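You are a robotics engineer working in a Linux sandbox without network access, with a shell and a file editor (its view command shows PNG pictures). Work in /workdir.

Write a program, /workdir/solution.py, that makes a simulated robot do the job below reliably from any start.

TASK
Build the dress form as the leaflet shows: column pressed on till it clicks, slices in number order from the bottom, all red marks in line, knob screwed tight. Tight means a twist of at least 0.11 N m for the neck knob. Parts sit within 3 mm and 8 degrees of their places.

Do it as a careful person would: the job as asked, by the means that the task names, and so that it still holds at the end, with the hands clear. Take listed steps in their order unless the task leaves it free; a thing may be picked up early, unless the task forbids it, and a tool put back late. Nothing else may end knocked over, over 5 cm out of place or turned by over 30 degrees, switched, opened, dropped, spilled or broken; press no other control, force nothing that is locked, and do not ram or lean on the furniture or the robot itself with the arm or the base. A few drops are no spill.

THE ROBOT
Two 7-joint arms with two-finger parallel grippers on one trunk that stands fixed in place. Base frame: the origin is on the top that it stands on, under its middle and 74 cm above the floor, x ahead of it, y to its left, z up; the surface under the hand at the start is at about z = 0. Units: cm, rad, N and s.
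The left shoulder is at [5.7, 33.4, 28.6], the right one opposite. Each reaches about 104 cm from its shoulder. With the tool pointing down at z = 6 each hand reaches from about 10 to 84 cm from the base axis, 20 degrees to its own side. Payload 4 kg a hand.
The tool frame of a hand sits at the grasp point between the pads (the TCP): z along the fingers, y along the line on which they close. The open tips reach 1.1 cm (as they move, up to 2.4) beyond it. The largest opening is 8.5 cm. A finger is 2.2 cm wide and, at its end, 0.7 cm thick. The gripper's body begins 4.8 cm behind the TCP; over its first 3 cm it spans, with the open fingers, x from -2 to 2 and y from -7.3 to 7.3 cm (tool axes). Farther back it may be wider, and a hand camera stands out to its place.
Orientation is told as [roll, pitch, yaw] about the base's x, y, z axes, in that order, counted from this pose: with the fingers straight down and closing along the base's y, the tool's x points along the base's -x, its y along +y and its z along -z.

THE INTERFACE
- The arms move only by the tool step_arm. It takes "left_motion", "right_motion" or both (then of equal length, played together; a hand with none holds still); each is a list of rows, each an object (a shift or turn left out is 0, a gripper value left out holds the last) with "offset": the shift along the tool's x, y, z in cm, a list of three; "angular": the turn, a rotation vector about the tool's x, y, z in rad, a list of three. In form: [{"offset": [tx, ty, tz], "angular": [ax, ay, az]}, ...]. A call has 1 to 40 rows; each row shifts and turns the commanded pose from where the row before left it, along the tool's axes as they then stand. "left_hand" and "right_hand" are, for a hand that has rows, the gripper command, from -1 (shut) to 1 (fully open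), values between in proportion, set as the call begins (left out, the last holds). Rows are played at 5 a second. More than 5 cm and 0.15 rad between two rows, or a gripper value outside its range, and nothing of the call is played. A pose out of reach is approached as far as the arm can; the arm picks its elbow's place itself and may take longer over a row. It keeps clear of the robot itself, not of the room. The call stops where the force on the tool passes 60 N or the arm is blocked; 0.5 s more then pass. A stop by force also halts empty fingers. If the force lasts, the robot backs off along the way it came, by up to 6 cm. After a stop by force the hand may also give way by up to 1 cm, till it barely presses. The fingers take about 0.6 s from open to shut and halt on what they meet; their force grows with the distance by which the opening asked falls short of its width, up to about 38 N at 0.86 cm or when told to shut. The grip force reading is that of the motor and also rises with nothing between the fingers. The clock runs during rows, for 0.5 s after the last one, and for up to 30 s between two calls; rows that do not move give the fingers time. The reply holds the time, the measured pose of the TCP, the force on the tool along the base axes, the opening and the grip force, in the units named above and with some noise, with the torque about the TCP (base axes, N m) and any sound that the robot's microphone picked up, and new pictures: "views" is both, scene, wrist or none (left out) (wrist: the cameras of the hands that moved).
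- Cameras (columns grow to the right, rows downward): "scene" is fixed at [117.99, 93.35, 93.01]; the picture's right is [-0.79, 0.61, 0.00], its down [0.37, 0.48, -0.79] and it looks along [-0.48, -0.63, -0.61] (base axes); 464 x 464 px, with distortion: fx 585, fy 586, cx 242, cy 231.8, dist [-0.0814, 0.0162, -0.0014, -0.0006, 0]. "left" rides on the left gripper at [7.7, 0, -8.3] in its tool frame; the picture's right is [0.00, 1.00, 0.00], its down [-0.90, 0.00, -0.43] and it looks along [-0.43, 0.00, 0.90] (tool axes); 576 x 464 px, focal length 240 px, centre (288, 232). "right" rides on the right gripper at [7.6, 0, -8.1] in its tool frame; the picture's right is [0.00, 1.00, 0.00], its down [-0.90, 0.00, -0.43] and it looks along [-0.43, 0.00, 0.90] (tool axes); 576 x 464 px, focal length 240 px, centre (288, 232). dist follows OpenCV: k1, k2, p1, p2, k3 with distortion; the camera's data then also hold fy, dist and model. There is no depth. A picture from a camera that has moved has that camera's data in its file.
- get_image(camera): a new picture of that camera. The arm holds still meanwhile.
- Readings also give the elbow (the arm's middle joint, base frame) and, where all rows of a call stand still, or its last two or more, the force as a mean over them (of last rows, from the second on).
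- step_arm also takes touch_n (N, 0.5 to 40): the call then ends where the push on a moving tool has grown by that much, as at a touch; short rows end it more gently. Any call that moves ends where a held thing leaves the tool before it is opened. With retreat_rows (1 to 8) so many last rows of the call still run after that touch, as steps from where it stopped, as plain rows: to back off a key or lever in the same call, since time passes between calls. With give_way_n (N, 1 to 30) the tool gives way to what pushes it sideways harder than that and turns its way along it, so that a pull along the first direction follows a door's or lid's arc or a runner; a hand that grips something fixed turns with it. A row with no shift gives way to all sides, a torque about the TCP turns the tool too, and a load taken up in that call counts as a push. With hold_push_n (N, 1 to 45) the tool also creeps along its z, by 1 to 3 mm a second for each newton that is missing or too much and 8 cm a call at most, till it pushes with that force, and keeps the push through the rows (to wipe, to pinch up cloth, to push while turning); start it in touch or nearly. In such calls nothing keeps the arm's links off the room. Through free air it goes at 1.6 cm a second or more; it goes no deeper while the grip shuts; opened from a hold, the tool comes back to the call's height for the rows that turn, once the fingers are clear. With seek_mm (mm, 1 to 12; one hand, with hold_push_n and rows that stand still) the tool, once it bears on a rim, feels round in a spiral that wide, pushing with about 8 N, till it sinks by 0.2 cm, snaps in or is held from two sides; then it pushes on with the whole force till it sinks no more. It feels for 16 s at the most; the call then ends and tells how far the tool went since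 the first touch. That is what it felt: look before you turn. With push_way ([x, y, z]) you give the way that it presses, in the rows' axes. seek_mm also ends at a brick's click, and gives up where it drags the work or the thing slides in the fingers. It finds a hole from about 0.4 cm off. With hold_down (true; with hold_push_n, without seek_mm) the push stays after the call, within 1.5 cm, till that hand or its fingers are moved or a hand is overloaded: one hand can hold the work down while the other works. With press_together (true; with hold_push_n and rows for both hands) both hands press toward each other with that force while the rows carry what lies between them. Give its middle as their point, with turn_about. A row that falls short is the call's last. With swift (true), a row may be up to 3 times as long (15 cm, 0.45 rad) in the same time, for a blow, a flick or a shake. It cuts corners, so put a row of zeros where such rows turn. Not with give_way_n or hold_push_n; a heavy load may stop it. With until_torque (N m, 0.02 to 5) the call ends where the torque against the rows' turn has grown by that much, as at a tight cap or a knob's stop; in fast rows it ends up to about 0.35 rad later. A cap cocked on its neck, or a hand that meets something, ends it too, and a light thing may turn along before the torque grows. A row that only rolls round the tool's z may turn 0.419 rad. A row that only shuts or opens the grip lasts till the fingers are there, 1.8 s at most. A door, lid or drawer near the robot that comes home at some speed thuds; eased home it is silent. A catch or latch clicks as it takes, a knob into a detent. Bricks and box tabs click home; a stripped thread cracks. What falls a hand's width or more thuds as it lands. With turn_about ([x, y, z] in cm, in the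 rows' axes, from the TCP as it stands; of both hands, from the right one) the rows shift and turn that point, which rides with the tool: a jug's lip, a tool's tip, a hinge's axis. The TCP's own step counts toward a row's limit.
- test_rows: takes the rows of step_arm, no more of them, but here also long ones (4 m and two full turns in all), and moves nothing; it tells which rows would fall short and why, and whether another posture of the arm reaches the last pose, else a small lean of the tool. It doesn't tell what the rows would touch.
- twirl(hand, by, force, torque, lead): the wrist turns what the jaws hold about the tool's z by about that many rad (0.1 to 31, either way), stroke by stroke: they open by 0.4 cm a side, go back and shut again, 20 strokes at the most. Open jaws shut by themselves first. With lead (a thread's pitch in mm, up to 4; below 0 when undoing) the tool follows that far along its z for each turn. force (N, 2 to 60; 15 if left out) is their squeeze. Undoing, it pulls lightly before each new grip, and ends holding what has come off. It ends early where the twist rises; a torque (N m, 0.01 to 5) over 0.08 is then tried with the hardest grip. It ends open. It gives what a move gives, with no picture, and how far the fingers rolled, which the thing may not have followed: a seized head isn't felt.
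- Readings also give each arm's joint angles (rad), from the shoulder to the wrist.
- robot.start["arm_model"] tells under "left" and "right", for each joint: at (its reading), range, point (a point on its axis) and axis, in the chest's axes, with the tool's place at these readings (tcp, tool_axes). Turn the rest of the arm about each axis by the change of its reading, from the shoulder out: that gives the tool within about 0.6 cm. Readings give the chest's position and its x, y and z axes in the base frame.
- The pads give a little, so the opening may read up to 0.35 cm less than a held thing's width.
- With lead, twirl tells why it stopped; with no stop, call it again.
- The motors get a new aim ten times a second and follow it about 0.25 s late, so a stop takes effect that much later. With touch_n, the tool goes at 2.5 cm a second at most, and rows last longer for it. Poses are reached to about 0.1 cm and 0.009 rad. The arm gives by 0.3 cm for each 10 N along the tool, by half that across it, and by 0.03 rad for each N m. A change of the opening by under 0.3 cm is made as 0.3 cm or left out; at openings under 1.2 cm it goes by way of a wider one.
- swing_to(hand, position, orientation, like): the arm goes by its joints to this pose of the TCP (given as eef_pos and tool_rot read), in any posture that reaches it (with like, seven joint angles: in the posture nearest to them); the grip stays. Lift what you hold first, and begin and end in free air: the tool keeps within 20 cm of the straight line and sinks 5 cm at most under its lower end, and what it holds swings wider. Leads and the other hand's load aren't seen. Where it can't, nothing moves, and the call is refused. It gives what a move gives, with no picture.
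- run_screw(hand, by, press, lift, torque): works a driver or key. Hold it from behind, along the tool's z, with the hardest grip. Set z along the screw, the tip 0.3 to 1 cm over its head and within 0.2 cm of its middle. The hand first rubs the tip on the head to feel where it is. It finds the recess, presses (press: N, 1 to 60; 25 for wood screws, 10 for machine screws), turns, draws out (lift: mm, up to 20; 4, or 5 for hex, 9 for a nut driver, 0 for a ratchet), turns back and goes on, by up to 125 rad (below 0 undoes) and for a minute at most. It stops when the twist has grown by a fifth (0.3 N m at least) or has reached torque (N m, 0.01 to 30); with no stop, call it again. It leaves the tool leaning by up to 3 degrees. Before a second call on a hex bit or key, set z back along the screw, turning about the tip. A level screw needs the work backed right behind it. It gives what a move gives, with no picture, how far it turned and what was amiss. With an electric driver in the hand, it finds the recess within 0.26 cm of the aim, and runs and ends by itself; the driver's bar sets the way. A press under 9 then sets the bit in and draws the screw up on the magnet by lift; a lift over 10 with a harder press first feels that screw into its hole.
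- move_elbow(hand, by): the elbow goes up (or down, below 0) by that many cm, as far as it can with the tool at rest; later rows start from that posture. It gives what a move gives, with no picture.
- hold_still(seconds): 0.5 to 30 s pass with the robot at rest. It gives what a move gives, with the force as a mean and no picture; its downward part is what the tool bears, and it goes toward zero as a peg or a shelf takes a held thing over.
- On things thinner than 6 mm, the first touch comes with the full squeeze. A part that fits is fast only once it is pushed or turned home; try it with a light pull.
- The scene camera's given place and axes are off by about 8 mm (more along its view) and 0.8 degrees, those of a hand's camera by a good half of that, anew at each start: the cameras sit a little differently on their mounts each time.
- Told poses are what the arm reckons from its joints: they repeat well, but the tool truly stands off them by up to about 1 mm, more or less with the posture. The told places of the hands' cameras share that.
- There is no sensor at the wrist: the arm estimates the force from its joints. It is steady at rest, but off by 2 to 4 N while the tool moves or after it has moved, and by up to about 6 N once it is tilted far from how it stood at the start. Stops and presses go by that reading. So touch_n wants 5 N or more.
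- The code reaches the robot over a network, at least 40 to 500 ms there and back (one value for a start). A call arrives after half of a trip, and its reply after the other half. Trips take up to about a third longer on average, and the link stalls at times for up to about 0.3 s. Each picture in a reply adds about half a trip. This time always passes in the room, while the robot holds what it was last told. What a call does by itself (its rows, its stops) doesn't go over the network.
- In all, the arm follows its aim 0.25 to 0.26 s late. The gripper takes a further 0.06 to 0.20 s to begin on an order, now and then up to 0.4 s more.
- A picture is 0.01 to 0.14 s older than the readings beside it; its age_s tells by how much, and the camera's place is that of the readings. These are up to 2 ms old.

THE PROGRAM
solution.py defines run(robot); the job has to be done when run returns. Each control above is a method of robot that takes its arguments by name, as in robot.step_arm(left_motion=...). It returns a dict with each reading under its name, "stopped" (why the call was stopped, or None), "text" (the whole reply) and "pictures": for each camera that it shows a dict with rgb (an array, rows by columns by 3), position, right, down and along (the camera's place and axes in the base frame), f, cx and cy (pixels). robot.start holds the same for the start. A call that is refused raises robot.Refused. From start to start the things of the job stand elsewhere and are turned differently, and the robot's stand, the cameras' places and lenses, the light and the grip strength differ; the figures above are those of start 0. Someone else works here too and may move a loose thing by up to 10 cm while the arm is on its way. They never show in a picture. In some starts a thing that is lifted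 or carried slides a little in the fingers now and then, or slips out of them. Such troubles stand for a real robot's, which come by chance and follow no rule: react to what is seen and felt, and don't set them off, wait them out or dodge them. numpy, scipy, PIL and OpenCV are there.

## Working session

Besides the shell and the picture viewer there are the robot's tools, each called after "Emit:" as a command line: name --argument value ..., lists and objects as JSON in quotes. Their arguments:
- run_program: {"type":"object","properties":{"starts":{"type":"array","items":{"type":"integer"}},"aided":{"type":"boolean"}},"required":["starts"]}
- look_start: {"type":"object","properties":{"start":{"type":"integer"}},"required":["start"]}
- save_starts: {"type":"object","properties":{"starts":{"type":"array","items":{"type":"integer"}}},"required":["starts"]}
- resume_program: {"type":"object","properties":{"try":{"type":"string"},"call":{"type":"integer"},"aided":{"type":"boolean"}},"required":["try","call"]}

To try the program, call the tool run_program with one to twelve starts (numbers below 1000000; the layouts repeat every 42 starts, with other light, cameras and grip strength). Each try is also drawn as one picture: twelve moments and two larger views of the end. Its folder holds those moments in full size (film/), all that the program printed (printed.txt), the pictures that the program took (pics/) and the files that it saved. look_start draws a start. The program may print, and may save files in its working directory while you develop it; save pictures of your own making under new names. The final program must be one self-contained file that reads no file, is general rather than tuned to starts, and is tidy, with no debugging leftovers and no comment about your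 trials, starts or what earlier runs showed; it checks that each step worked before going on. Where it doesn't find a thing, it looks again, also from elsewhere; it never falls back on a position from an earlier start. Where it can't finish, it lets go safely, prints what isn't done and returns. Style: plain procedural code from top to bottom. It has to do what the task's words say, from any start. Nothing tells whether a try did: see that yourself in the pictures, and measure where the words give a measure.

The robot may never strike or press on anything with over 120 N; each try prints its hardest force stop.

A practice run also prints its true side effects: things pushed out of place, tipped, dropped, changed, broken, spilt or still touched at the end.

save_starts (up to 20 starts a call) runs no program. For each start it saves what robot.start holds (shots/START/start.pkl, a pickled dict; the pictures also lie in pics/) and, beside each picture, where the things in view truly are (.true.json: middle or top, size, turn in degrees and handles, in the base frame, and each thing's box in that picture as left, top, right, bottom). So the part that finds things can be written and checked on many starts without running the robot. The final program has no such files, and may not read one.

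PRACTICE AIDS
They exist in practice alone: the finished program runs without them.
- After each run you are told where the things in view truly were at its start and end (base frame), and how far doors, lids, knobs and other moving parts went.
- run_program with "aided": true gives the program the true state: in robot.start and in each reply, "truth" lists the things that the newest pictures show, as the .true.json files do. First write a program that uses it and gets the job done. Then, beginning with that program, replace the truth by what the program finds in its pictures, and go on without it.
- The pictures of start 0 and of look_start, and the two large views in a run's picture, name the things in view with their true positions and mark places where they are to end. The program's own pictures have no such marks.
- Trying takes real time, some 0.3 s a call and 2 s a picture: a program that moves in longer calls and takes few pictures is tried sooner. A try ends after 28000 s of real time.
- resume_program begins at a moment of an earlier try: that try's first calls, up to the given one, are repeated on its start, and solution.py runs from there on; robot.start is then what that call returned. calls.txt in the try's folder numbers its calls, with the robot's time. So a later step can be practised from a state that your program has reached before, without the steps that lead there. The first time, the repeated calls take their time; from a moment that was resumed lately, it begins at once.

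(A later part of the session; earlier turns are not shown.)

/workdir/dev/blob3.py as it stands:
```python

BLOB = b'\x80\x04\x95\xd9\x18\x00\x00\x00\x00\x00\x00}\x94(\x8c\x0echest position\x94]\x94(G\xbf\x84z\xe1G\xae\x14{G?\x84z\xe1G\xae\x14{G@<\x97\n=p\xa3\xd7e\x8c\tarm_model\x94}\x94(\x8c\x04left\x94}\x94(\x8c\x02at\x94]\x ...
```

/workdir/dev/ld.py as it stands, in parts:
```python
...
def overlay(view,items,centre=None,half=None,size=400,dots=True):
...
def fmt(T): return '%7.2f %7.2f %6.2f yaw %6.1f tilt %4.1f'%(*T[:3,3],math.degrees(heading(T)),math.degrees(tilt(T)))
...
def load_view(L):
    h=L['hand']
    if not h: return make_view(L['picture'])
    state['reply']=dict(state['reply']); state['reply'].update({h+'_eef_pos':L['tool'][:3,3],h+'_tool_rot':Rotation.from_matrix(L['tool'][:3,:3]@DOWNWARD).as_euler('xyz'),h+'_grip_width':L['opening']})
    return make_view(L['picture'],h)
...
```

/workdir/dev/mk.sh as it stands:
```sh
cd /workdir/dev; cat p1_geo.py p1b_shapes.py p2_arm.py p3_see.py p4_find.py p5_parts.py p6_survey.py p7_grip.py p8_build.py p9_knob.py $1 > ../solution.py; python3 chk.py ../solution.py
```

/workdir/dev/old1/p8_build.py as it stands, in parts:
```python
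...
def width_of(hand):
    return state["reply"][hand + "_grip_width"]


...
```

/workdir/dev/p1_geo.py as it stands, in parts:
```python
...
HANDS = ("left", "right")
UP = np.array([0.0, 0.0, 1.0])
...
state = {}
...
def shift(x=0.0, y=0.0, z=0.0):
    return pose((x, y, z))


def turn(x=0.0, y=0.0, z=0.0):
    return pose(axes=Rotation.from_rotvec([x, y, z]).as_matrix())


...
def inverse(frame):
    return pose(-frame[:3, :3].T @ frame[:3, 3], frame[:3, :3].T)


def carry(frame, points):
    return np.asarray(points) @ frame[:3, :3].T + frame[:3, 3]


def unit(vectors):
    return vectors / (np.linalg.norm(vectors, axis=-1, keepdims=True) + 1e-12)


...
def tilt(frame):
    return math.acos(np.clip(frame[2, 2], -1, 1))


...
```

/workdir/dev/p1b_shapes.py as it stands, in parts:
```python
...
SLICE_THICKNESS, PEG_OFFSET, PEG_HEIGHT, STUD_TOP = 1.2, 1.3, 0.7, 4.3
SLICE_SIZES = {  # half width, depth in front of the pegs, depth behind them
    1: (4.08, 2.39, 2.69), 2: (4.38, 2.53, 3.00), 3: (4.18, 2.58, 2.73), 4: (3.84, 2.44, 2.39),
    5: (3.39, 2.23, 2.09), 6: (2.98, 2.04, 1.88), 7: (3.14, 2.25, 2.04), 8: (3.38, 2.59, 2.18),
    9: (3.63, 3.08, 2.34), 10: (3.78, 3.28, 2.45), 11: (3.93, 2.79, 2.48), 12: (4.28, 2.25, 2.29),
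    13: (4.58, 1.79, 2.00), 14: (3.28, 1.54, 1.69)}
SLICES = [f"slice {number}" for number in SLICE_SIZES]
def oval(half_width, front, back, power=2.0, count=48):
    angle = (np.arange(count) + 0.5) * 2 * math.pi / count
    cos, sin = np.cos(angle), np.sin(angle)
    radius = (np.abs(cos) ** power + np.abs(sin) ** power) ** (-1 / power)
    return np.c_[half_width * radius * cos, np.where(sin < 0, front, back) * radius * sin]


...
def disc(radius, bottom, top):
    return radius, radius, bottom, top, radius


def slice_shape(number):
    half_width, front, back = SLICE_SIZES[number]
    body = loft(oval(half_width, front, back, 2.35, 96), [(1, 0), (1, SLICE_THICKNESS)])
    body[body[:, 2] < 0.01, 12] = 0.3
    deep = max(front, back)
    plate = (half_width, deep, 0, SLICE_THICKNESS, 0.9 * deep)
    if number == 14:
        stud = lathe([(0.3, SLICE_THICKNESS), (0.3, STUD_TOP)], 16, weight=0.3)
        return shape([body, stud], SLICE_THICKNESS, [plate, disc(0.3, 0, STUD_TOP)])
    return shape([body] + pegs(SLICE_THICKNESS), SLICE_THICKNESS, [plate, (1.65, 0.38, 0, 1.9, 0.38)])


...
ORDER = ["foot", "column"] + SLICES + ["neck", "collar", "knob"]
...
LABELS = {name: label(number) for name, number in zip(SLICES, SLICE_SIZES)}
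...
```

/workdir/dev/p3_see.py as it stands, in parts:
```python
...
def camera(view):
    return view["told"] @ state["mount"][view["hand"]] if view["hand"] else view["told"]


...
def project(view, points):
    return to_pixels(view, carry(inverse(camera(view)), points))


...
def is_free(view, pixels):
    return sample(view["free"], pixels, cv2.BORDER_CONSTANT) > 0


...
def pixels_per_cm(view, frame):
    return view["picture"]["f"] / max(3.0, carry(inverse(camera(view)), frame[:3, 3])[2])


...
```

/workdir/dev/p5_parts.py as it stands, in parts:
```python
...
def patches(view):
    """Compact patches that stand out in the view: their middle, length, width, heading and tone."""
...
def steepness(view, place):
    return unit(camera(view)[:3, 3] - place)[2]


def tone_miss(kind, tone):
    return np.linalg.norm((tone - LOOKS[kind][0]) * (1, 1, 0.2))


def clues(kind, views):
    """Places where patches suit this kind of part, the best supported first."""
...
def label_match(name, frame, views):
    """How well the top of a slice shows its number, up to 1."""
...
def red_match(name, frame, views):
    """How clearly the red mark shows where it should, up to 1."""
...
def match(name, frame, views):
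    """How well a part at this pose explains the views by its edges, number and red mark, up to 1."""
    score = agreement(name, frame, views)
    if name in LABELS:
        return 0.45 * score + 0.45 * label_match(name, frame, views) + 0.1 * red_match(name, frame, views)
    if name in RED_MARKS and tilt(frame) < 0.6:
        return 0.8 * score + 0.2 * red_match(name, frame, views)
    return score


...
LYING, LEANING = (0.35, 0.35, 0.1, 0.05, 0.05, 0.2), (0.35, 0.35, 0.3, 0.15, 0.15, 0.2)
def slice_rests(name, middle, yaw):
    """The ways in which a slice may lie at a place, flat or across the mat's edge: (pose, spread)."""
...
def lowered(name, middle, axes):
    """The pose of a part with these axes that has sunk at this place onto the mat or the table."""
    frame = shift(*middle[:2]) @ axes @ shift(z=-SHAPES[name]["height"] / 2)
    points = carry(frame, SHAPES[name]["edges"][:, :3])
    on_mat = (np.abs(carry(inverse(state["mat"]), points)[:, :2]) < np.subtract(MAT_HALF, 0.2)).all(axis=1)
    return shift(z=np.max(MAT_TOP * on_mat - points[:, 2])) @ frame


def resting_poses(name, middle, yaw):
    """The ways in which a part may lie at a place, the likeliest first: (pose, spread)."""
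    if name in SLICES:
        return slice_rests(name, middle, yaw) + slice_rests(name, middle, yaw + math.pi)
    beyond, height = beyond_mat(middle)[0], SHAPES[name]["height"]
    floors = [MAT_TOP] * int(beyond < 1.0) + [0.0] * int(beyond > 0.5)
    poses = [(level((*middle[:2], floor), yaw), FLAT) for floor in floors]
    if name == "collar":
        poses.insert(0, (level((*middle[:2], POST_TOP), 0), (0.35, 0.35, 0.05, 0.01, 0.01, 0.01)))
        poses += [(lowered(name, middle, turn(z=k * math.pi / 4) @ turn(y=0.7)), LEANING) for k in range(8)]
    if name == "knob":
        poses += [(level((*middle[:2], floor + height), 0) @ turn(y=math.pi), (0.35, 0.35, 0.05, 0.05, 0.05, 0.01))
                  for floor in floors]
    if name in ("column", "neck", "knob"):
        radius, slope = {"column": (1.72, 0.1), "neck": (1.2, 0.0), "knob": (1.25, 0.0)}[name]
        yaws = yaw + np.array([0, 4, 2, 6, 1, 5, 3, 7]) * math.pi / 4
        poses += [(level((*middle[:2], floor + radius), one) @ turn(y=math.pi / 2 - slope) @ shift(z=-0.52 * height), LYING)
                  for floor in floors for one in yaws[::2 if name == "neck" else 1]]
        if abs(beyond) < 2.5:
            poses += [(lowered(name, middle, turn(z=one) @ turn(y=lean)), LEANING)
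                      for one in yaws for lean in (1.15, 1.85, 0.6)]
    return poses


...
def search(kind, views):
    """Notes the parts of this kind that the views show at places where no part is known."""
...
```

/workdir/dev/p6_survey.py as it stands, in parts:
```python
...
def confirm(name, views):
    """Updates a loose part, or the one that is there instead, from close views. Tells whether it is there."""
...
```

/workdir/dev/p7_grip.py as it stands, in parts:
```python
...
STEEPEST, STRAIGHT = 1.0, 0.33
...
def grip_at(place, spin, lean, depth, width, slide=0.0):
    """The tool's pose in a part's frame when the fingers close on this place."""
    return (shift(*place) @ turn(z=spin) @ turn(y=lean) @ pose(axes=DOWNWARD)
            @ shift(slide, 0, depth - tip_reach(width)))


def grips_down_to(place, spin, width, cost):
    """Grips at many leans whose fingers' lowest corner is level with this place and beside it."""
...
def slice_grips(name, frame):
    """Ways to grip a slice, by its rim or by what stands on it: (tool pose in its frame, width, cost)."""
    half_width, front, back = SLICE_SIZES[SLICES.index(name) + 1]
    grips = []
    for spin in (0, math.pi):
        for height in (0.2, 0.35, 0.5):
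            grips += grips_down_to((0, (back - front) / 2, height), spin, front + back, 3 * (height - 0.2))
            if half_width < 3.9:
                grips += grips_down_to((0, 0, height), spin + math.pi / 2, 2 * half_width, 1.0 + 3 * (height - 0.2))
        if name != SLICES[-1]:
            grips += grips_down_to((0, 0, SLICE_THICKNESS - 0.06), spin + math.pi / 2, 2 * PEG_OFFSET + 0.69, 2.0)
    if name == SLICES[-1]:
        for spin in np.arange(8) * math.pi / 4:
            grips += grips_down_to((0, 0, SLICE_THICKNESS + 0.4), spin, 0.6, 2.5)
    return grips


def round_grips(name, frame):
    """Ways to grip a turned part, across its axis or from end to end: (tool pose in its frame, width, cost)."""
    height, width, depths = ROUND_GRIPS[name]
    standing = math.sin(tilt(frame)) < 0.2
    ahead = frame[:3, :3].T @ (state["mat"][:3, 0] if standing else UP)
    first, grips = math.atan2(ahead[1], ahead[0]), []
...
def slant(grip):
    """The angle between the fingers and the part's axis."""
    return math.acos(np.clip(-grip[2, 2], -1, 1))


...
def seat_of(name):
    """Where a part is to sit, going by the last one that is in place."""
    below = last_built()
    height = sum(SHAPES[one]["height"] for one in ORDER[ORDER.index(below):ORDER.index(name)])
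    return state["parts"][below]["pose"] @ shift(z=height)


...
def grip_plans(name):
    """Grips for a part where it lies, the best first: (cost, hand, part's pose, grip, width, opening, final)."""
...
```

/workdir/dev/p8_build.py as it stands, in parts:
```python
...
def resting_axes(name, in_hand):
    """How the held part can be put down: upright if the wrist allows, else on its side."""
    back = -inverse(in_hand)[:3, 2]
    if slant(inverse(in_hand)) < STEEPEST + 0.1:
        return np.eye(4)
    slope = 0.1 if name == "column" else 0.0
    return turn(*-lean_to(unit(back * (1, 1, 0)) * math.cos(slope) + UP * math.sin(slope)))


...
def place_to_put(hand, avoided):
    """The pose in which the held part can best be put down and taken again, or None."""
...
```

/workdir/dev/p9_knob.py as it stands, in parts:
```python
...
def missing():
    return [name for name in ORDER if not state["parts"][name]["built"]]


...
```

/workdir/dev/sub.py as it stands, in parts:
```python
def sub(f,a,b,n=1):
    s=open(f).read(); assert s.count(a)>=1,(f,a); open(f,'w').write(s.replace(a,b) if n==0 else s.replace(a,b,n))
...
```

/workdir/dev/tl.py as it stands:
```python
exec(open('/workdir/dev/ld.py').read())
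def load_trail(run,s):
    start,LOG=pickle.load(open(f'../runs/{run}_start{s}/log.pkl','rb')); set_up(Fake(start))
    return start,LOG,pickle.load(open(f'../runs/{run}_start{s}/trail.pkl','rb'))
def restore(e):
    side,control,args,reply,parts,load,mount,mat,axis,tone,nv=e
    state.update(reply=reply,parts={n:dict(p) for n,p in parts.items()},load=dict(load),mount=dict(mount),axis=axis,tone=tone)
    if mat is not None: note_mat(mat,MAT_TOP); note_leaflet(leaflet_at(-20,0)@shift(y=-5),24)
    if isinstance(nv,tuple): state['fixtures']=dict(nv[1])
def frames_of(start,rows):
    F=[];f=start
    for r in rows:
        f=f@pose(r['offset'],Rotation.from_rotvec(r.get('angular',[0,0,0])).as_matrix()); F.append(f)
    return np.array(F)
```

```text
 880.4 confirm knob knob 0.82 [33.13 6.32 1.19 yaw -66.2 tilt 0.3]
 880.4 bracing plan left 1.67 [ 3.   -1.57 -1.6 ] 2.32
 880.4 bracing plan right 0.95 [ 2.   -1.39 -1.6 ] 1.61
 883.9 pick knob right [33.12 6.32 1.19 yaw -66.3 tilt 0.3] 0.01 0.91 slant 0.0 open 2.0 cost 0.25
 888.9    shut 2.48 2.48 37.5 [ 0.11 -0.46  0.24] [-0.2, -0.5, 0.3]
 896.8    elbow right 0.81 0.61 (np.float64(0.17117242768623522), np.float64(0.0022360679029641696))
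 909.4 brace left [-0.08  1.34 -0.84  0.76 -0.62  1.87 -1.27] (np.float64(0.060832734135711795), np.float64(0.0019237455346177205))
 914.4    shut 6.59 6.56 37.2 [0.41 0.18 0.29] [0.5, 3.8, -0.6]
 918.0    in hand [-0.11 -0.09 -0.41] [ 13.51   7.26 -11.19] 0.83
 918.0    stack collar [50.31 0.27 26.10 yaw 0.9 tilt 0.0] [-0.87 -0.12  0.03] 0.77 off axis [0.84 0.21]
 921.0    steer [-0.34  0.37  0.  ] [ 0.34 -0.37 -0.93]
 922.9    down [ 0.04 -0.47  6.77] True [0.7, 0.3, 1.5]
 930.3    first turn 4.39 [ 0.9   0.64  0.55  1.04 -0.33  1.54 -2.29] [0.84 0.83 5.77] [-0.9, 0.8, 4.0] 
 933.2    pull [0.1 0.4 1. ] [-0.6, 0.6, -3.8] 3.2 
1008.8    twirl [ 0.53 -2.85] [-0.04  0.16 -1.  ] 3.71 6.59 fingers rolled: 16.232 / strokes: 6
1083.0    twirl [ 0.5  -2.86] [ 0.06  0.06 -2.2 ] 3.71 6.59 fingers rolled: 15.708 / strokes: 6
1108.9    twirl [ 0.17 -1.5 ] [-0.24  0.16 -0.4 ] 3.6 6.59 fingers rolled: 1.239 / strokes: 3 / stopped: the twist at the wrist rose to the torque asked for
1114.5    knob [50.40 0.28 26.49 yaw 1.3 tilt 0.2] [0.82 0.06 0.89] 0.82
1128.8    elbow left -0.68 -0.52 (np.float64(0.1746424919657268), np.float64(0.003610463620739438))
The dress form is built and its knob is tight.

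start 28: the program ran to its end; ended at 1074 s after 420 calls; force stops 0; side effects: none; picture: runs/019_start28/film.png
truly, at the start (base frame, cm): form foot middle [54.0, 2.1, 2.7], turned 104.0 degrees; form slice middle [51.5, 13.7, 2.2], turned 76.0 degrees; form slice middle [44.0, -10.2, 2.2], turned 97.0 degrees; form slice middle [65.7, -22.1, 2.2], turned 31.0 degrees; form slice middle [44.2, 25.6, 2.2], turned 90.0 degrees; form slice middle [70.0, -34.6, 1.8], turned 78.0 degrees; form slice middle [40.4, 36.9, 2.2], turned 47.0 degrees; form slice middle [54.1, 25.6, 2.2], turned 97.0 degrees; form slice middle [59.5, -39.9, 1.9], turned 35.0 degrees; form slice middle [62.7, 22.0, 2.2], turned -49.0 degrees; form slice middle [54.4, -22.7, 2.2], turned 172.0 degrees; form slice middle [54.1, -10.2, 2.2], turned 84.0 degrees; form slice middle [65.7, 34.1, 2.2], turned 114.0 degrees; form slice middle [44.1, 14.2, 2.2], turned 87.0 degrees; form slice middle [62.8, -10.0, 3.4], turned 26.0 degrees; form neck middle [44.6, -32.9, 2.2], turned 80.0 degrees
truly, at the end (base frame, cm): form foot middle [54.0, 2.1, 2.7], turned 104.0 degrees; form slice middle [53.9, 2.0, 8.2], turned 104.0 degrees; form slice middle [53.8, 2.0, 9.4], turned 104.0 degrees; form slice middle [53.9, 2.0, 10.6], turned 104.0 degrees; form slice middle [54.0, 2.0, 11.8], turned 104.0 degrees; form slice middle [54.1, 1.9, 13.0], turned 104.0 degrees; form slice middle [54.1, 2.0, 14.2], turned 103.0 degrees; form slice middle [54.1, 2.0, 15.4], turned 102.0 degrees; form slice middle [54.2, 2.1, 16.6], turned 102.0 degrees; form slice middle [54.4, 2.1, 17.8], turned 102.0 degrees; form slice middle [54.4, 2.2, 19.0], turned 103.0 degrees; form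 slice middle [54.1, 2.1, 20.2], turned 103.0 degrees; form slice middle [54.0, 2.1, 21.4], turned 103.0 degrees; form slice middle [53.9, 2.0, 22.6], turned 103.0 degrees; form slice middle [54.0, 2.0, 25.0], turned 103.0 degrees; form neck middle [54.1, 2.1, 25.1], turned 85.0 degrees
 0.74 -0.44  0.  ] [-0.74  0.44 -0.49]
 754.6    down [ 0.06  0.24 -1.19] False [2.3, -0.2, 0.8]
 759.8    placed [54.21 1.99 24.10 yaw 12.7 tilt 0.0] [ 0.28  0.01 -0.04] 0.77
 770.1 confirm collar collar 0.73 [42.86 1.90 2.19 yaw -0.0 tilt 0.4]
 770.1    sweep left [ 1.2   1.04  0.2   1.17  0.23  1.43 -1.63] [ 0.38  0.7  -0.51  1.66  0.43  0.89  1.03] 0.24
 779.6 pick collar left [42.84 1.85 2.19 yaw -0.0 tilt 0.4] 0.05 0.83 slant 0.0 open 2.0 cost 0.97
 785.6    shut 2.57 2.66 30.8 [-0.03  0.06  0.01] [0.6, -1.5, -0.1]
 793.7    in hand [-0.01 -0.55  0.6 ] [ 2.44 -9.72  0.64] 0.79
 793.7    stack neck [54.17 2.02 24.11 yaw 12.0 tilt 0.1] [-0.32  0.27  0.07] 0.81 off axis [0.81 0.13]
 796.1    steer [ 0.02 -0.42  0.  ] [-0.02  0.42 -0.51]
 798.8    down [ 0.48  0.02 -0.01] False [1.1, -0.5, 1.1]
 804.0    placed [54.18 2.00 26.10 yaw 12.0 tilt 0.0] [ 0.06 -0.19  0.  ] 0.82
 811.2 confirm knob knob 0.89 [47.41 39.20 1.21 yaw 58.1 tilt 0.1]
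 811.2 bracing plan left 0.0 [ 2.   -1.48  0.  ] 2.57
 811.2 bracing plan right 0.0 [ 0.   -1.48  0.  ] 2.58
 815.7 pick knob left [47.39 39.20 1.20 yaw 58.0 tilt 0.1] 0.02 0.9 slant 0.0 open 2.0 cost 0.29
 821.5    shut 2.48 2.48 30.7 [ 0.02  0.31 -0.02] [-1.5, -0.4, 0.5]
 827.1    elbow left -0.72 -0.54 (np.float64(0.13964240043769063), np.float64(0.00805852993210715))
 836.4 brace right [ 0.04  0.89 -0.04  1.44 -1.37  1.6  -0.8 ] (np.float64(0.04202876597089229), np.float64(0.00403341993480074))
 841.8    shut 3.25 3.23 31.0 [-0.39 -0.52 -0.12] [2.0, 1.6, 1.1]
 852.9    in hand [-1.05  0.83  0.7 ] [-11.17 -12.11  14.63] 0.91
 852.9    stack collar [54.22 2.00 26.10 yaw 11.7 tilt 0.1] [ 0.42  0.04 -0.  ] 0.85 off axis [ 1.29 -0.03]
 855.3    steer [ 0.39 -0.2   0.  ] [-0.39  0.2  -0.4 ]
 857.8    down [-0.09  0.1   5.8 ] True [2.0, -0.4, 0.7]
 865.0    first turn 4.19 [ 0.33  0.73 -0.57  0.91  0.35  1.59  2.26] [-0.59 -0.8   4.8 ] [-1.1, 0.8, 4.8] 
 868.4    pull [-0.1  0.2  0.3] [-0.8, -0.2, -3.1] 0.7 
 870.2    pull [-0.2  0.3  2.2] [0.1, 0.5, -6.6] 3.8 
 947.6    twirl [-0.71  2.72] [-1.33  1.06  0.3 ] 3.6 3.25 fingers rolled: 16.232 / strokes: 6
1022.2    twirl [-0.71  2.72] [-0.23 -0.14 -1.6 ] 3.6 3.25 fingers rolled: 15.708 / strokes: 6
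1051.7    twirl [-0.35  1.11] [-0.73  1.86 -0.4 ] 3.6 3.25 fingers rolled: 2.025 / strokes: 3 / stopped: the twist at the wrist rose to the torque asked for
1058.4    knob [54.20 1.96 26.43 yaw 11.6 tilt 0.1] [-0.27 -0.49  0.28] 0.83
The dress form is built and its knob is tight.

start 29: the program ran to its end; ended at 1227 s after 504 calls; force stops 0; side effects: none; picture: runs/019_start29/film.png
truly, at the start (base frame, cm): form foot middle [51.5, 7.0, 2.7], turned 90.0 degrees; form slice middle [50.0, 22.2, 2.2], turned -180.0 degrees; form slice middle [39.0, -5.2, 2.2], turned 97.0 degrees; form slice middle [63.3, -17.1, 2.2], turned -85.0 degrees; form slice middle [35.4, 33.4, 2.2], turned 6.0 degrees; form slice middle [63.7, -5.0, 2.2], turned 126.0 degrees; form slice middle [44.4, 45.1, 2.2], turned 118.0 degrees; form slice middle [63.8, 39.3, 2.2], turned 114.0 degrees; form slice middle [57.9, -35.1, 1.9], turned -69.0 degrees; form slice middle [63.1, 15.4, 2.2], turned 85.0 degrees; form slice middle [48.6, -26.2, 2.2], turned -172.0 degrees; form slice middle [51.7, -7.1, 2.2], turned -15.0 degrees; form slice middle [61.3, 28.0, 2.2], turned 158.0 degrees; form slice middle [39.1, 19.2, 2.2], turned 87.0 degrees; form slice middle [48.9, -16.6, 3.4], turned 90.0 degrees; form neck middle [47.6, -33.0, 2.2], turned -50.0 degrees
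truly, at the end (base frame, cm): form foot middle [51.5, 7.0, 2.7], turned 90.0 degrees; form slice middle [51.4, 7.0, 8.2], turned 91.0 degrees; form slice middle [51.3, 7.1, 9.4], turned 92.0 degrees; form slice middle [51.5, 7.1, 10.6], turned 92.0 degrees; form slice middle [51.6, 7.1, 11.8], turned 91.0 degrees; form slice middle [51.6, 7.1, 13.0], turned 90.0 degrees; form slice middle [51.6, 7.0, 14.2], turned 90.0 degrees; form slice middle [51.6, 7.0, 15.4], turned 90.0 degrees; form slice middle [51.7, 7.0, 16.6], turned 90.0 degrees; form slice middle [51.8, 7.1, 17.8], turned 91.0 degrees; form slice middle [51.9, 7.1, 19.0], turned 90.0 degrees; form slice middle [51.7, 7.1, 20.2], turned 90.0 degrees; form slice middle [51.5, 7.1, 21.4], turned 90.0 degrees; form slice middle [51.5, 7.1, 22.6], turned 90.0 degrees; form slice middle [51.5, 7.1, 25.0], turned 90.0 degrees; form neck middle [51.6, 7.1, 25.1], turned 4.0 degrees
0.57 0.42 0.74] [-6.19 -0.47  3.24] 0.84
 922.5 put down [51.96 -10.48 2.43 yaw 120.4 tilt 90.0] False [-0.32 -0.34 -1.28] [1.4, -0.5, -0.7]
 931.5 confirm knob knob 0.86 [51.91 -10.54 2.35 yaw 107.0 tilt 90.4]
 931.5 bracing plan left 0.0 [ 2.   -1.48  0.  ] 2.55
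 931.5 bracing plan right 0.0 [ 0.   -1.48  0.  ] 2.59
 935.6 pick knob left [51.94 -10.49 2.35 yaw 96.6 tilt 90.7] 0.06 0.9 slant 0.75 open 2.0 cost 10.05
 941.1    shut 2.44 2.48 22.5 [-0.12  0.52 -0.07] [4.2, -2.0, 0.7]
 942.6    places 7 fall 0.0
 957.6    elbow left 0.96 0.15 (np.float64(0.04704902580595574), np.float64(0.0052318197618913525))
 957.6    in hand [-0.6   0.48 -0.16] [11.34 -4.57 -3.86] 0.99
 961.4 put down [50.92 -11.08 1.20 yaw 0.0 tilt 0.0] False [ 0.32 -0.53 -0.67] [1.9, -0.9, 0.4]
 970.4 confirm knob knob 0.88 [51.01 -11.12 1.18 yaw 67.5 tilt 0.0]
 970.4 bracing plan left 0.0 [ 2.   -1.48  0.  ] 2.55
 970.4 bracing plan right 0.0 [ 0.   -1.48  0.  ] 2.59
 974.3 pick knob left [51.02 -11.10 1.18 yaw 67.6 tilt 0.0] 0.03 0.91 slant 0.0 open 2.0 cost 0.25
 979.7    shut 2.41 2.48 22.5 [-0.44 -0.42 -0.17] [1.3, -1.9, -0.2]
 982.0    sweep left [ 0.59  0.98 -0.45  1.    0.39  1.23 -0.99] [-0.77  0.4  -0.47  1.3   0.18  1.49  0.26] 3.0
 999.4 brace right [ 0.16  0.75 -0.    1.8  -1.65  1.4  -0.6 ] (np.float64(0.09730571794019778), np.float64(0.004049687915060655))
1004.2    shut 3.25 3.23 22.9 [ 0.01  0.02 -0.02] [5.7, 1.8, 2.6]
1007.7    in hand [-0.23  0.27  0.54] [-4.53  1.48 -3.77] 0.85
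1007.7    stack collar [51.49 7.01 26.12 yaw 45.5 tilt 0.1] [-0.29 -0.41  0.2 ] 0.82 off axis [0.32 0.72]
1009.8    steer [-0.47  0.16 -0.  ] [ 0.47 -0.16  0.13]
1012.4    down [ 0.17 -0.26  5.93] True [1.5, -0.7, 1.2]
1018.8    first turn 3.7 [ 0.06  0.72 -0.99  1.14  0.58  1.57  2.32] [1.57 0.34 5.13] [4.2, -0.3, 5.5] 
1021.9    pull [-0.1  0.3  0.8] [4.9, -1.1, -1.6] 1.2 
1023.7    pull [-0.1  0.4  2.8] [4.2, -1.6, -3.9] 4.2 
1099.9    twirl [-0.9   2.88] [-0.06  0.45  0.8 ] 3.72 3.25 fingers rolled: 16.232 / strokes: 6
1174.7    twirl [-0.86  2.9 ] [-0.56  0.25 -1.1 ] 3.72 3.25 fingers rolled: 15.708 / strokes: 6
1205.6    twirl [-0.55  1.7 ] [ 0.14 -0.45 -0.9 ] 3.64 3.25 fingers rolled: 2.391 / strokes: 3 / stopped: the twist at the wrist rose to the torque asked for
1214.0    elbow left -0.75 -0.11 (np.float64(0.04193166835531648), np.float64(0.004935440011494548))
1214.0    knob [51.47 7.00 26.48 yaw 45.8 tilt 0.1] [-0.12 -0.03  0.82] 0.77
The dress form is built and its knob is tight.
```

```bash
cd /workdir/dev; cat > t62.py <<'EOF'
exec(open('/workdir/dev/tl.py').read())
trace=lambda *a:None
start,LOG,T=load_trail('019',20); restore(T[-1])
p=np.array([53.3,-19.5,2.5])
V=[load_view(L) for L in LOG[-62:] if L['hand']]
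w=[is_free(v,project(v,p+np.c_[oval(3,3,3,count=8),np.zeros(8)])).mean()**3/np.linalg.norm(camera(v)[:3,3]-p) for v in V]
ims=[]
for k in np.argsort(w)[::-1][:10]:
    v=V[k]; c=project(v,p[None])[0]; ims.append(overlay(v,[],c,pixels_per_cm(v,shift(*p))*5.5,300,dots=False))
im=np.vstack([np.hstack(ims[:5]),np.hstack(ims[5:])])
cv2.imwrite('/tmp/m.png',im[...,::-1])
EOF
OMP_NUM_THREADS=1 python3 t62.py; grep -HE "NOT PLACED|NOT CLEAR|LOST|failed|REFUSED|missed|no glide|leant|hardest|make room|seek" ../runs/019_start*/printed.txt | cut -c9-200; echo; grep -H "LOST" ../runs/01[0-8]_start*/printed.txt | cut -c9-120
```

```text
019_start20/printed.txt: 285.7    seek [ 0.24 -0.52 -0.54] [1.6, 0.4, 0.1] the right tool went since the first touch: [-0.01, -0.07, -1.18] / heard: snap / stopped in row 10 (right hand): it s
019_start20/printed.txt: 324.5    seek [-1.37  0.25  0.16] [4.4, -2.8, -0.7] the left tool went since the first touch: [-0.17, 0.05, 0.1] / stopped in row 10 (left hand): it sank and bears aga
019_start20/printed.txt: 407.0    seek [-1.16 -2.55  2.76] [-1.0, -1.8, 0.9] the left tool went since the first touch: [-0.13, -0.35, -0.69] / stopped in row 10 (left hand): it sank and bears 
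019_start20/printed.txt: 737.5    LOST slice 14 [58.79 -15.95 14.95 yaw 148.5 tilt 14.9] 
019_start20/printed.txt: 737.5 no glide right [ 0.39  0.72  0.06  1.24  0.05  1.22 -0.89] [64.9 -3.9 31. ] (-1.4788941586718383, array([ 0.29729685,  0.02641159, -0.        ])) [0.13]
019_start21/printed.txt: 223.8    seek [ 0.54  1.73 -0.39] [-4.6, -0.1, 6.4] the right tool went since the first touch: [0.06, 0.1, -0.1]
019_start22/printed.txt: 218.2    seek [-0.12  0.31  0.49] [0.6, -0.7, 2.2] the right tool went since the first touch: [-0.07, -0.05, -1.18] / heard: snap / stopped in row 10 (right hand): it 
019_start22/printed.txt: 262.7    LOST slice 2 [39.32 -5.22 8.26 yaw 97.0 tilt 0.3] 
019_start22/printed.txt: 656.2    NOT CLEAR right True -1.25 [1.15 0.72 0.29 2.05 1.18 0.6  0.65]
019_start23/printed.txt: 121.8 no glide right [ 0.08  0.6  -0.26  2.15 -2.66  0.28 -0.08] [68.3  7.3 11.4] (2.8054183570310327, array([-0.24790247, -0.71116561,  0.        ])) [0.]
019_start23/printed.txt: 121.8 no glide right [ 0.08  0.6  -0.26  2.15 -2.66  0.28 -0.08] [ 35.1 -17.5  11.4] (1.7582208058344355, array([-0.73983872, -0.14089297,  0.        ])) [0.05]
019_start23/printed.txt: 647.1 no glide left [ 1.43  1.11  0.56  0.72 -0.6   1.38 -0.52] [ 27.4 -37.    9.8] (2.8197845315077426, array([-0.0370674 , -0.10903904,  0.        ])) [0.83]
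019_start24/printed.txt: 189.5    seek [-0.27 -0.67  1.86] [-0.9, 0.1, 2.6] the right tool went since the first touch: [-0.05, -0.13, -1.04] / stopped in row 10 (right hand): it sank and bears
019_start26/printed.txt: 139.4    seek [ 0.77 -2.06  1.25] [0.5, 0.9, 1.4] the right tool went since the first touch: [0.04, -0.23, -0.98] / stopped in row 10 (right hand): it sank and bears a
019_start26/printed.txt: 634.7    NOT CLEAR left False 0.59 [ 0.14  0.87 -0.6   1.87 -1.07  0.24 -1.03]
019_start27/printed.txt: 122.3    NOT CLEAR left False 0.84 [-0.39  0.78 -0.59  2.07 -1.44  0.21 -0.66]
019_start27/printed.txt: 142.3    NOT CLEAR left False 0.81 [-0.28  0.73 -0.42  2.08 -1.55  0.33  2.55]
019_start28/printed.txt: 268.4    seek [-1.89  4.45 -0.14] [0.9, -0.8, 0.7] the left tool went since the first touch: [-0.2, 0.47, -0.79] / stopped in row 10 (left hand): it sank and bears aga
019_start29/printed.txt: 230.0    close_on failed [-0.12 -0.48  8.14] 
019_start29/printed.txt: 379.6    seek [1.22 4.55 1.84] [-0.8, -1.8, 6.9] the right tool went since the first touch: [0.09, 0.35, -0.12]
019_start29/printed.txt: 807.2 no glide left [ 0.37  0.72  0.82  2.22 -2.59  0.26 -1.18] [ 51.5 -12.    8.7] (-2.5896945996516423, array([ 0.46830921, -0.76683351,  0.        ])) [0.]
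019_start29/printed.txt: 828.9    LOST knob [39.51 20.83 22.28 yaw -89.0 tilt 59.3] 

014_start1/printed.txt:1017.7    LOST knob [43.72 11.57 22.12 yaw -179.9 tilt 10.4] 
014_start18/printed.txt: 716.5    LOST collar [29.98 2.17 18.62 yaw -0.6 tilt 0.4] 
014_start18/printed.txt: 786.8    LOST collar [36.59 2.42 20.61 yaw -90.4 tilt 0.3] 
014_start7/printed.txt: 233.5    LOST slice 2 [39.34 -6.66 8.21 yaw -176.3 tilt 0.2] 
016_start16/printed.txt: 275.8    LOST slice 2 [39.21 -5.24 8.17 yaw 96.9 tilt 0.2] hardest press of base, trunk
016_start18/printed.txt: 420.1    LOST slice 8 [84.84 -20.14 8.10 yaw -22.8 tilt 19.5] 
016_start18/printed.txt: 648.2    LOST slice 14 [50.28 -15.05 18.82 yaw 136.0 tilt 0.1] 
017_start16/printed.txt: 265.3    LOST slice 1 [50.65 6.65 11.01 yaw 92.7 tilt 0.1] 
017_start42/printed.txt: 409.9    LOST slice 6 [46.70 18.83 15.41 yaw 64.3 tilt 9.6] 
018_start85/printed.txt: 300.8    LOST slice 3 [66.92 -3.67 10.02 yaw 65.3 tilt 0.4] 
018_start91/printed.txt: 491.0    LOST slice 8 [49.85 -33.74 8.24 yaw -166.9 tilt 1.0] 
```

View /tmp/m.png

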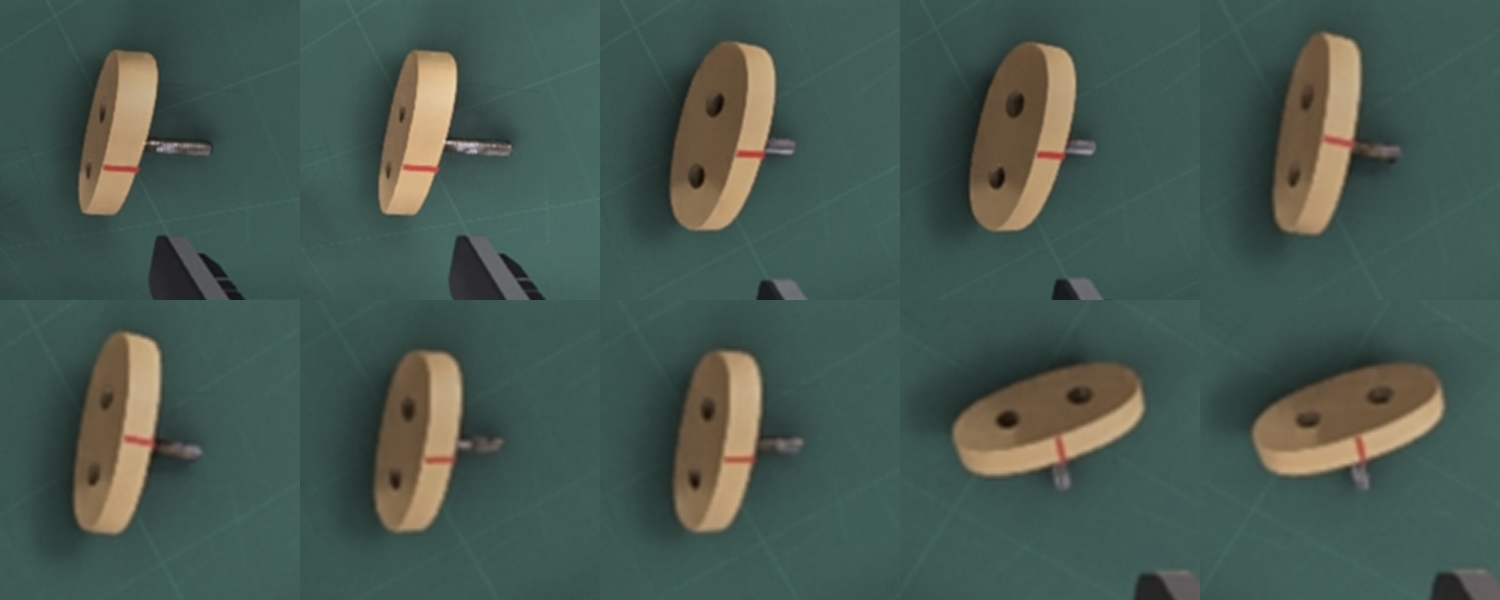

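```bash
cd /workdir/dev; grep -B6 -A6 "close_on failed" ../runs/019_start29/printed.txt | cut -c1-170; echo; grep -B3 -A4 "NOT CLEAR" ../runs/019_start22/printed.txt | cut -c1-170; cat > t63.py <<'EOF'
exec(open('/workdir/dev/tl.py').read())
trace=lambda *a:None
start,LOG,T=load_trail('019',20); restore(T[-1])
p=np.array([53.3,-19.5,2.5])
V=[load_view(L) for L in LOG[-62:] if L['hand']]
for k,v in enumerate(V[:32]):
    if not is_free(v,project(v,p[None]))[0]: continue
    P=[q for q in patches(v) if np.linalg.norm((q['middle']-p)[:2])<2.5]
    if P:
        q=max(P,key=lambda q:-tone_miss('pale',q['tone']))
        print(k,'d %.0f steep %.2f'%(np.linalg.norm(camera(v)[:3,3]-p),steepness(v,p)),len(P),q['middle'][:2].round(1),'L %.1f W %.1f h %.2f'%(q['length'],q['width'],q['heading']),q['tone'].round(2),'miss %.2f'%tone_miss('pale',q['tone']),'clues',len([c for c in clues('pale',[v]) if np.linalg.norm((c['middle']-p)[:2])<2.5]))
    else: print(k,'d %.0f steep %.2f'%(np.linalg.norm(camera(v)[:3,3]-p),steepness(v,p)),'no patch')
EOF
OMP_NUM_THREADS=1 python3 t63.py; grep -n " 73[5-9]\.\| 74[0-3]\." ../runs/019_start20/calls.txt
```

```text
 207.9    elbow right -0.67 -0.26 (np.float64(0.039963073071314185), np.float64(0.005430163309066191))
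 211.3    heard  snap
 211.3    touch [1.04 0.02 1.  ] [0.8, 2.5, 2.3]
 216.4    placed [51.53 6.91 2.83 yaw 90.6 tilt 0.1] [0.36 0.01 0.32] 0.62
 222.8 pick slice 1 right [50.02 22.23 1.21 yaw -179.6 tilt 0.1] 0.03 0.94 slant 0.12 open 1.2 cost 0.9
 228.4    shut 0.0 5.08 17.9 [ 0.88 -0.28  0.74] [1.5, 2.1, 4.3]
 230.0    close_on failed [-0.12 -0.48  8.14] 
 236.1 looked again 2 []
 246.3    elbow right 0.83 0.66 (np.float64(0.3095157508108455), np.float64(0.006823386153055676))
 255.4 pick slice 1 left [48.09 30.51 1.20 yaw 177.7 tilt 0.3] 0.03 0.95 slant 0.0 open 1.2 cost 1.39
 260.8    shut 5.07 5.08 22.6 [-0.56 -0.43  0.07] [0.8, -0.6, 0.3]
 266.0    in hand [0.83 0.71 0.1 ] [-2.59  1.53  5.16] 0.88
 266.0    stack column [51.43 6.93 2.81 yaw 90.6 tilt 0.1] [-1.02  0.23  0.15] 0.67 off axis [-0.61  0.12]

 656.2    elbow right 0.9 0.29 (np.float64(0.14971998645858867), np.float64(0.004644368994629988))
 656.2    far fit neck 0.6 0.76 (np.float64(0.28766380903170313), np.float64(0.11052713457356375))
 656.2    in hand [ 2.71 -0.17 -1.9 ] [-33.41 109.34  10.54] 0.76
 656.2    NOT CLEAR right True -1.25 [1.15 0.72 0.29 2.05 1.18 0.6  0.65]
 656.2    places 11 fall 0.0
 688.3    in hand [-0.28  0.37  0.6 ] [-3.42  1.37 -8.21] 0.75
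 691.4 put down [42.97 -9.03 1.20 yaw 120.0 tilt 0.0] False [0.39 0.27 0.55] [-2.4, -0.5, 5.2]
 700.8 confirm neck neck 0.79 [42.97 -9.37 1.21 yaw -43.3 tilt 0.2]
0 d 17 steep 0.93 30 [ 53.9 -18.8] L 7.5 W 3.5 h 2.45 [0.55 0.23 0.27] miss 0.07 clues 1
1 d 15 steep 0.86 13 [ 54.5 -19.1] L 4.8 W 1.4 h 2.52 [0.51 0.19 0.63] miss 0.02 clues 0
2 d 28 steep 0.92 30 [ 54.  -18.9] L 7.2 W 3.8 h 2.43 [0.55 0.23 0.25] miss 0.08 clues 1
3 d 25 steep 0.99 29 [ 54.2 -18.7] L 7.5 W 3.6 h 2.44 [0.55 0.22 0.22] miss 0.08 clues 1
4 d 26 steep 0.95 28 [ 53.9 -18.6] L 7.6 W 3.0 h 2.47 [0.55 0.22 0.3 ] miss 0.07 clues 1
9 d 33 steep 0.96 33 [ 53.9 -19.3] L 7.6 W 1.3 h 2.42 [0.53 0.19 0.51] miss 0.01 clues 1
10 d 34 steep 0.93 31 [ 53.8 -18.9] L 7.1 W 3.6 h 2.44 [0.55 0.23 0.26] miss 0.08 clues 1
11 d 36 steep 0.88 27 [ 53.8 -18.3] L 7.4 W 1.3 h 2.47 [0.52 0.18 0.53] miss 0.01 clues 1
12 d 35 steep 0.89 25 [ 54.  -17.7] L 3.0 W 1.2 h 2.43 [0.53 0.2  0.62] miss 0.02 clues 0
22 d 34 steep 0.74 30 [ 53.3 -19.1] L 7.7 W 4.9 h 2.51 [0.55 0.22 0.19] miss 0.09 clues 1
23 d 27 steep 0.92 30 [ 54.1 -19.1] L 7.4 W 3.6 h 2.40 [0.55 0.23 0.29] miss 0.07 clues 1
24 d 29 steep 0.86 23 [ 54.7 -18.9] L 8.0 W 2.7 h 2.41 [0.55 0.21 0.42] miss 0.04 clues 1
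26 d 28 steep 0.91 21 [ 55.1 -19.3] L 3.5 W 1.2 h 2.56 [0.54 0.18 0.48] miss 0.02 clues 0
27 d 34 steep 0.73 28 [ 53.3 -18.3] L 7.9 W 3.3 h 2.49 [0.54 0.22 0.27] miss 0.07 clues 1
31 d 17 steep 0.92 30 [ 52.  -18.4] L 3.3 W 0.9 h 2.26 [0.53 0.24 0.59] miss 0.05 clues 1
368:368 736.0 s step_arm
369:369 737.5 s hold_still
370:370 739.4 s step_arm
371:371 739.5 s get_image
372:372 742.3 s step_arm
373:373 742.4 s get_image
```

```bash
cd /workdir/dev; python3 - <<'EOF'
from sub import *
sub('p1b_shapes.py','''    plate = (half_width, deep, 0, SLICE_THICKNESS, 0.9 * deep)
''','''    plate = (half_width, deep, 0, SLICE_THICKNESS, 0.9 * deep)
    core = (half_width - 0.3, min(front, back) - 0.15, 0.05, SLICE_THICKNESS - 0.05, min(front, back) - 0.15)
''')
sub('p1b_shapes.py','[plate, disc(0.3, 0, STUD_TOP)])','[plate, disc(0.3, 0, STUD_TOP)], [core])')
sub('p1b_shapes.py','[plate, (1.65, 0.38, 0, 1.9, 0.38)])','[plate, (1.65, 0.38, 0, 1.9, 0.38)], [core])')
sub('p5_parts.py','''    if name in LABELS:
        return 0.45 * score + 0.45 * label_match(name, frame, views) + 0.1 * red_match(name, frame, views)
''','''    if name in LABELS:
        above = [view for view in views if unit(carry(inverse(frame), camera(view)[:3, 3]))[2] > 0.3]
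        if not above:
            return 0.75 * score
        return 0.45 * score + 0.45 * label_match(name, frame, above) + 0.1 * red_match(name, frame, above)
''')
sub('p5_parts.py','''def resting_poses(name, middle, yaw):
    """The ways in which a part may lie at a place, the likeliest first: (pose, spread)."""
    if name in SLICES:
        return slice_rests(name, middle, yaw) + slice_rests(name, middle, yaw + math.pi)
''','''def overturned_rests(name, middle, yaw):
    """The ways in which a slice may lie on its rim or on what stands on it: (pose, spread)."""
    _, front, back = SLICE_SIZES[SLICES.index(name) + 1]
    prop = STUD_TOP - SLICE_THICKNESS if name == SLICES[-1] else PEG_HEIGHT
    rolls = [math.atan2(prop, 0.3 - front), -math.atan2(prop, 0.3 - back), math.pi / 2, -math.pi / 2, math.pi]
    return [(lowered(name, middle, turn(z=yaw + by) @ turn(x=roll)), LEANING) for roll in rolls for by in (0, math.pi)]


def resting_poses(name, middle, yaw):
    """The ways in which a part may lie at a place, the likeliest first: (pose, spread)."""
    if name in SLICES:
        upright = slice_rests(name, middle, yaw) + slice_rests(name, middle, yaw + math.pi)
        return upright + (overturned_rests(name, middle, yaw) if name == missing()[0] else [])
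''')
sub('p7_grip.py','''            grips += grips_down_to((0, 0, SLICE_THICKNESS + 0.4), spin, 0.6, 2.5)
    return grips
''','''            grips += grips_down_to((0, 0, SLICE_THICKNESS + 0.4), spin, 0.6, 2.5)
    if tilt(frame) > 1.2:
        spans = [(0, (back - front) / 2, front + back)] + [(math.pi / 2, 0, 2 * half_width)] * (half_width < 3.9)
        leans = np.outer((1.05, 1.2, 1.9, 2.05, 2.2, 2.35), (1, -1)).ravel()
        for (spin, y, width), more, lean, slide in product(spans, (0, math.pi), leans, (0, -0.7, 0.7)):
            grip = grip_at((0, y, SLICE_THICKNESS / 2), spin + more, lean, 0.25, width, slide)
            grips.append((grip, width, 3 * abs(lean) + abs(slide) + 3 * abs((frame @ grip)[2, 1])))
    return grips
''')
sub('p8_build.py','''    """How the held part can be put down: upright if the wrist allows, else on its side."""
    back = -inverse(in_hand)[:3, 2]
    if slant(inverse(in_hand)) < STEEPEST + 0.1:
        return np.eye(4)
''','''    """How the held part can be put down: upright if the wrist allows, else on its side, or a slice to tip upright."""
    back, beyond = -inverse(in_hand)[:3, 2], slant(inverse(in_hand)) - STEEPEST
    if beyond < 0.1:
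        return np.eye(4)
    if name in SLICES:
        return turn(*unit(np.cross(back, UP)) * min(beyond, 1.0))
''')
EOF
sh mk.sh; cat > t64.py <<'EOF'
exec(open('/workdir/dev/tl.py').read())
start,LOG,T=load_trail('019',20)
k=[i for i,e in enumerate(T) if e[3]['t']>742.2][0]; restore(T[k]); nv=T[k][10][0]; rep=T[k][3]
V=[load_view(L) for L in LOG[nv-1:nv+4]]; state['reply']=rep
n='slice 14'; print(fmt(state['parts'][n]['pose']),state['parts'][n]['score'])
t=time.time(); print(confirm(n,V[:2]),time.time()-t)
DEBUG=1
t=time.time(); search('pale',V[2:]); print(fmt(state['parts'][n]['pose']),state['parts'][n]['score'],time.time()-t)
t=time.time(); print(confirm(n,V[:2]),time.time()-t)
f=state['parts'][n]['pose']
cv2.imwrite('/tmp/m.png',np.hstack([overlay(v,[(n,f)],size=300) for v in V])[...,::-1])
for P in grip_plans(n)[:6]: print('%.1f'%P[0],P[1],'slant %.2f world %.2f w %.2f'%(slant(P[3]),slant(P[2]@P[3]),P[4]))
P=grip_plans(n)[0]; state['load'][P[1]]=(n,inverse(P[3])); state['parts'][n]['pose']=None; state['reply']=dict(rep); state['reply'][P[1]+'_grip_width']=P[4]
t=time.time(); g=place_to_put(P[1],[]); print(fmt(g),slant(g@P[3]),time.time()-t)
# upside-down slices
for n in ('slice 2','slice 6','slice 10','slice 13'):
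  state['load']={h:None for h in HANDS}; state['reply']=rep; keep=dict(state['parts'][n])
  state['parts']['slice 14']['pose']=None
  for f,_ in overturned_rests(n,np.array([52,-20,2.]),0.7)[::2]:
    state['load']={h:None for h in HANDS}; state['reply']=rep
    for m in ORDER[ORDER.index(n):]: state['parts'][m].update(pose=None,built=False)
    for m in SLICES[:SLICES.index(n)]:
        if not state['parts'][m]['built']: state['parts'][m].update(pose=seat_of(m),built=True)
    state['parts'][n].update(pose=f,built=False)
    Ps=grip_plans(n)
    if not Ps: print(n,'tilt %.0f'%math.degrees(tilt(f)),'NONE'); continue
    P=Ps[0]; state['load'][P[1]]=(n,inverse(P[3])); state['parts'][n]['pose']=None; state['reply']=dict(rep); state['reply'][P[1]+'_grip_width']=P[4]
    g=place_to_put(P[1],[])
    print(n,'tilt %.0f'%math.degrees(tilt(f)),'%.1f'%P[0],P[1],'slant %.2f world %.2f w %.2f ->'%(slant(P[3]),slant(P[2]@P[3]),P[4]),None if g is None else (fmt(g),round(slant(g@P[3]),2)))
EOF
OMP_NUM_THREADS=1 python3 t64.py
```

```text
unused: ['label', 'slice_shape'] dups: []
  58.79  -15.95   1.20 yaw  148.5 tilt 14.9 0.0
 742.3 confirm slice 14 None 0.0 
False 0.5677714347839355
    pale [ 54.  -18.7] slice 14 0.59
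    pale [79.3  7.3] slice 14 0.5
  54.64  -18.13   3.23 yaw  140.3 tilt 115.0 0.5916872286711907 0.9174199104309082
 742.3 confirm slice 14 slice 14 0.57 [54.64 -18.11 3.21 yaw 140.3 tilt 114.9]
True 0.42676210403442383
18.8 right slant 1.20 world 0.81 w 6.56
19.5 right slant 1.20 world 0.81 w 6.56
19.9 right slant 1.20 world 0.81 w 6.56
20.3 right slant 1.90 world 0.11 w 6.56
20.9 left slant 1.90 world 0.11 w 6.56
21.1 left slant 1.90 world 0.11 w 6.56
 742.3    places 6 fall 0.14
  48.11   -4.28   1.67 yaw   30.0 tilt 11.5 1.0000000000002147 3.9488885402679443
slice 2 tilt 163 NONE
slice 2 tilt 165 NONE
 742.3    places 8 fall 0.0
slice 2 tilt 90 11.9 right slant 0.80 world 0.77 w 3.29 -> ('  46.04    1.82   1.20 yaw  180.0 tilt  0.0', 0.8)
 742.3    places 8 fall 0.0
slice 2 tilt 90 11.9 right slant 0.80 world 0.77 w 3.29 -> ('  46.04   -0.18   1.20 yaw    0.0 tilt  0.0', 0.8)
slice 2 tilt 180 NONE
 742.3    places 5 fall 0.0
slice 6 tilt 158 20.1 right slant 1.90 world 0.86 w 5.96 -> ('  49.82   -7.77   2.80 yaw   30.0 tilt 51.6', 1.0)
 742.3    places 6 fall 1.24
slice 6 tilt 156 20.1 right slant 1.90 world 0.82 w 5.96 -> ('  49.82   -7.77   3.91 yaw -150.0 tilt 51.6', 1.0)
 742.3    places 7 fall 0.0
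slice 6 tilt 90 10.9 right slant 0.80 world 0.77 w 5.96 -> ('  48.05   -4.18   1.20 yaw  180.0 tilt  0.0', 0.8)
 742.3    places 8 fall 0.0
slice 6 tilt 90 10.9 right slant 0.80 world 0.77 w 5.96 -> ('  46.04   -0.18   1.20 yaw    0.0 tilt  0.0', 0.8)
 742.3    places 4 fall 3.81
slice 6 tilt 180 21.4 right slant 2.20 world 0.94 w 5.96 -> ('  51.80  -11.74   6.72 yaw   30.0 tilt 57.3', 1.2)
 742.3    places 6 fall 0.92
slice 10 tilt 167 20.8 right slant 2.05 world 0.86 w 7.56 -> ('  49.80   -7.74   4.88 yaw   30.0 tilt 57.3', 1.05)
 742.3    places 6 fall 1.04
slice 10 tilt 162 20.6 right slant 1.90 world 0.93 w 7.56 -> ('  49.82   -7.77   4.16 yaw -150.0 tilt 51.6', 1.0)
 742.3    places 7 fall 0.0
slice 10 tilt 90 11.0 right slant 0.80 world 0.77 w 7.56 -> ('  48.05   -4.18   1.20 yaw  180.0 tilt  0.0', 0.8)
 742.3    places 8 fall 0.0
slice 10 tilt 90 11.0 right slant 0.80 world 0.77 w 7.56 -> ('  46.04   -0.18   1.20 yaw    0.0 tilt  0.0', 0.8)
 742.3    places 4 fall 2.93
slice 10 tilt 180 21.4 right slant 2.20 world 0.94 w 7.56 -> ('  51.80   -9.74   6.89 yaw   30.0 tilt 57.3', 1.2)
slice 13 tilt 155 NONE
slice 13 tilt 158 NONE
 742.3    places 8 fall 0.0
slice 13 tilt 90 11.9 right slant 0.80 world 0.77 w 3.29 -> ('  46.04   -0.18   1.20 yaw   30.0 tilt  0.0', 0.8)
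 742.3    places 8 fall 0.0
slice 13 tilt 90 11.9 right slant 0.80 world 0.77 w 3.29 -> ('  46.04   -0.18   1.20 yaw    0.0 tilt  0.0', 0.8)
slice 13 tilt 180 NONE
```

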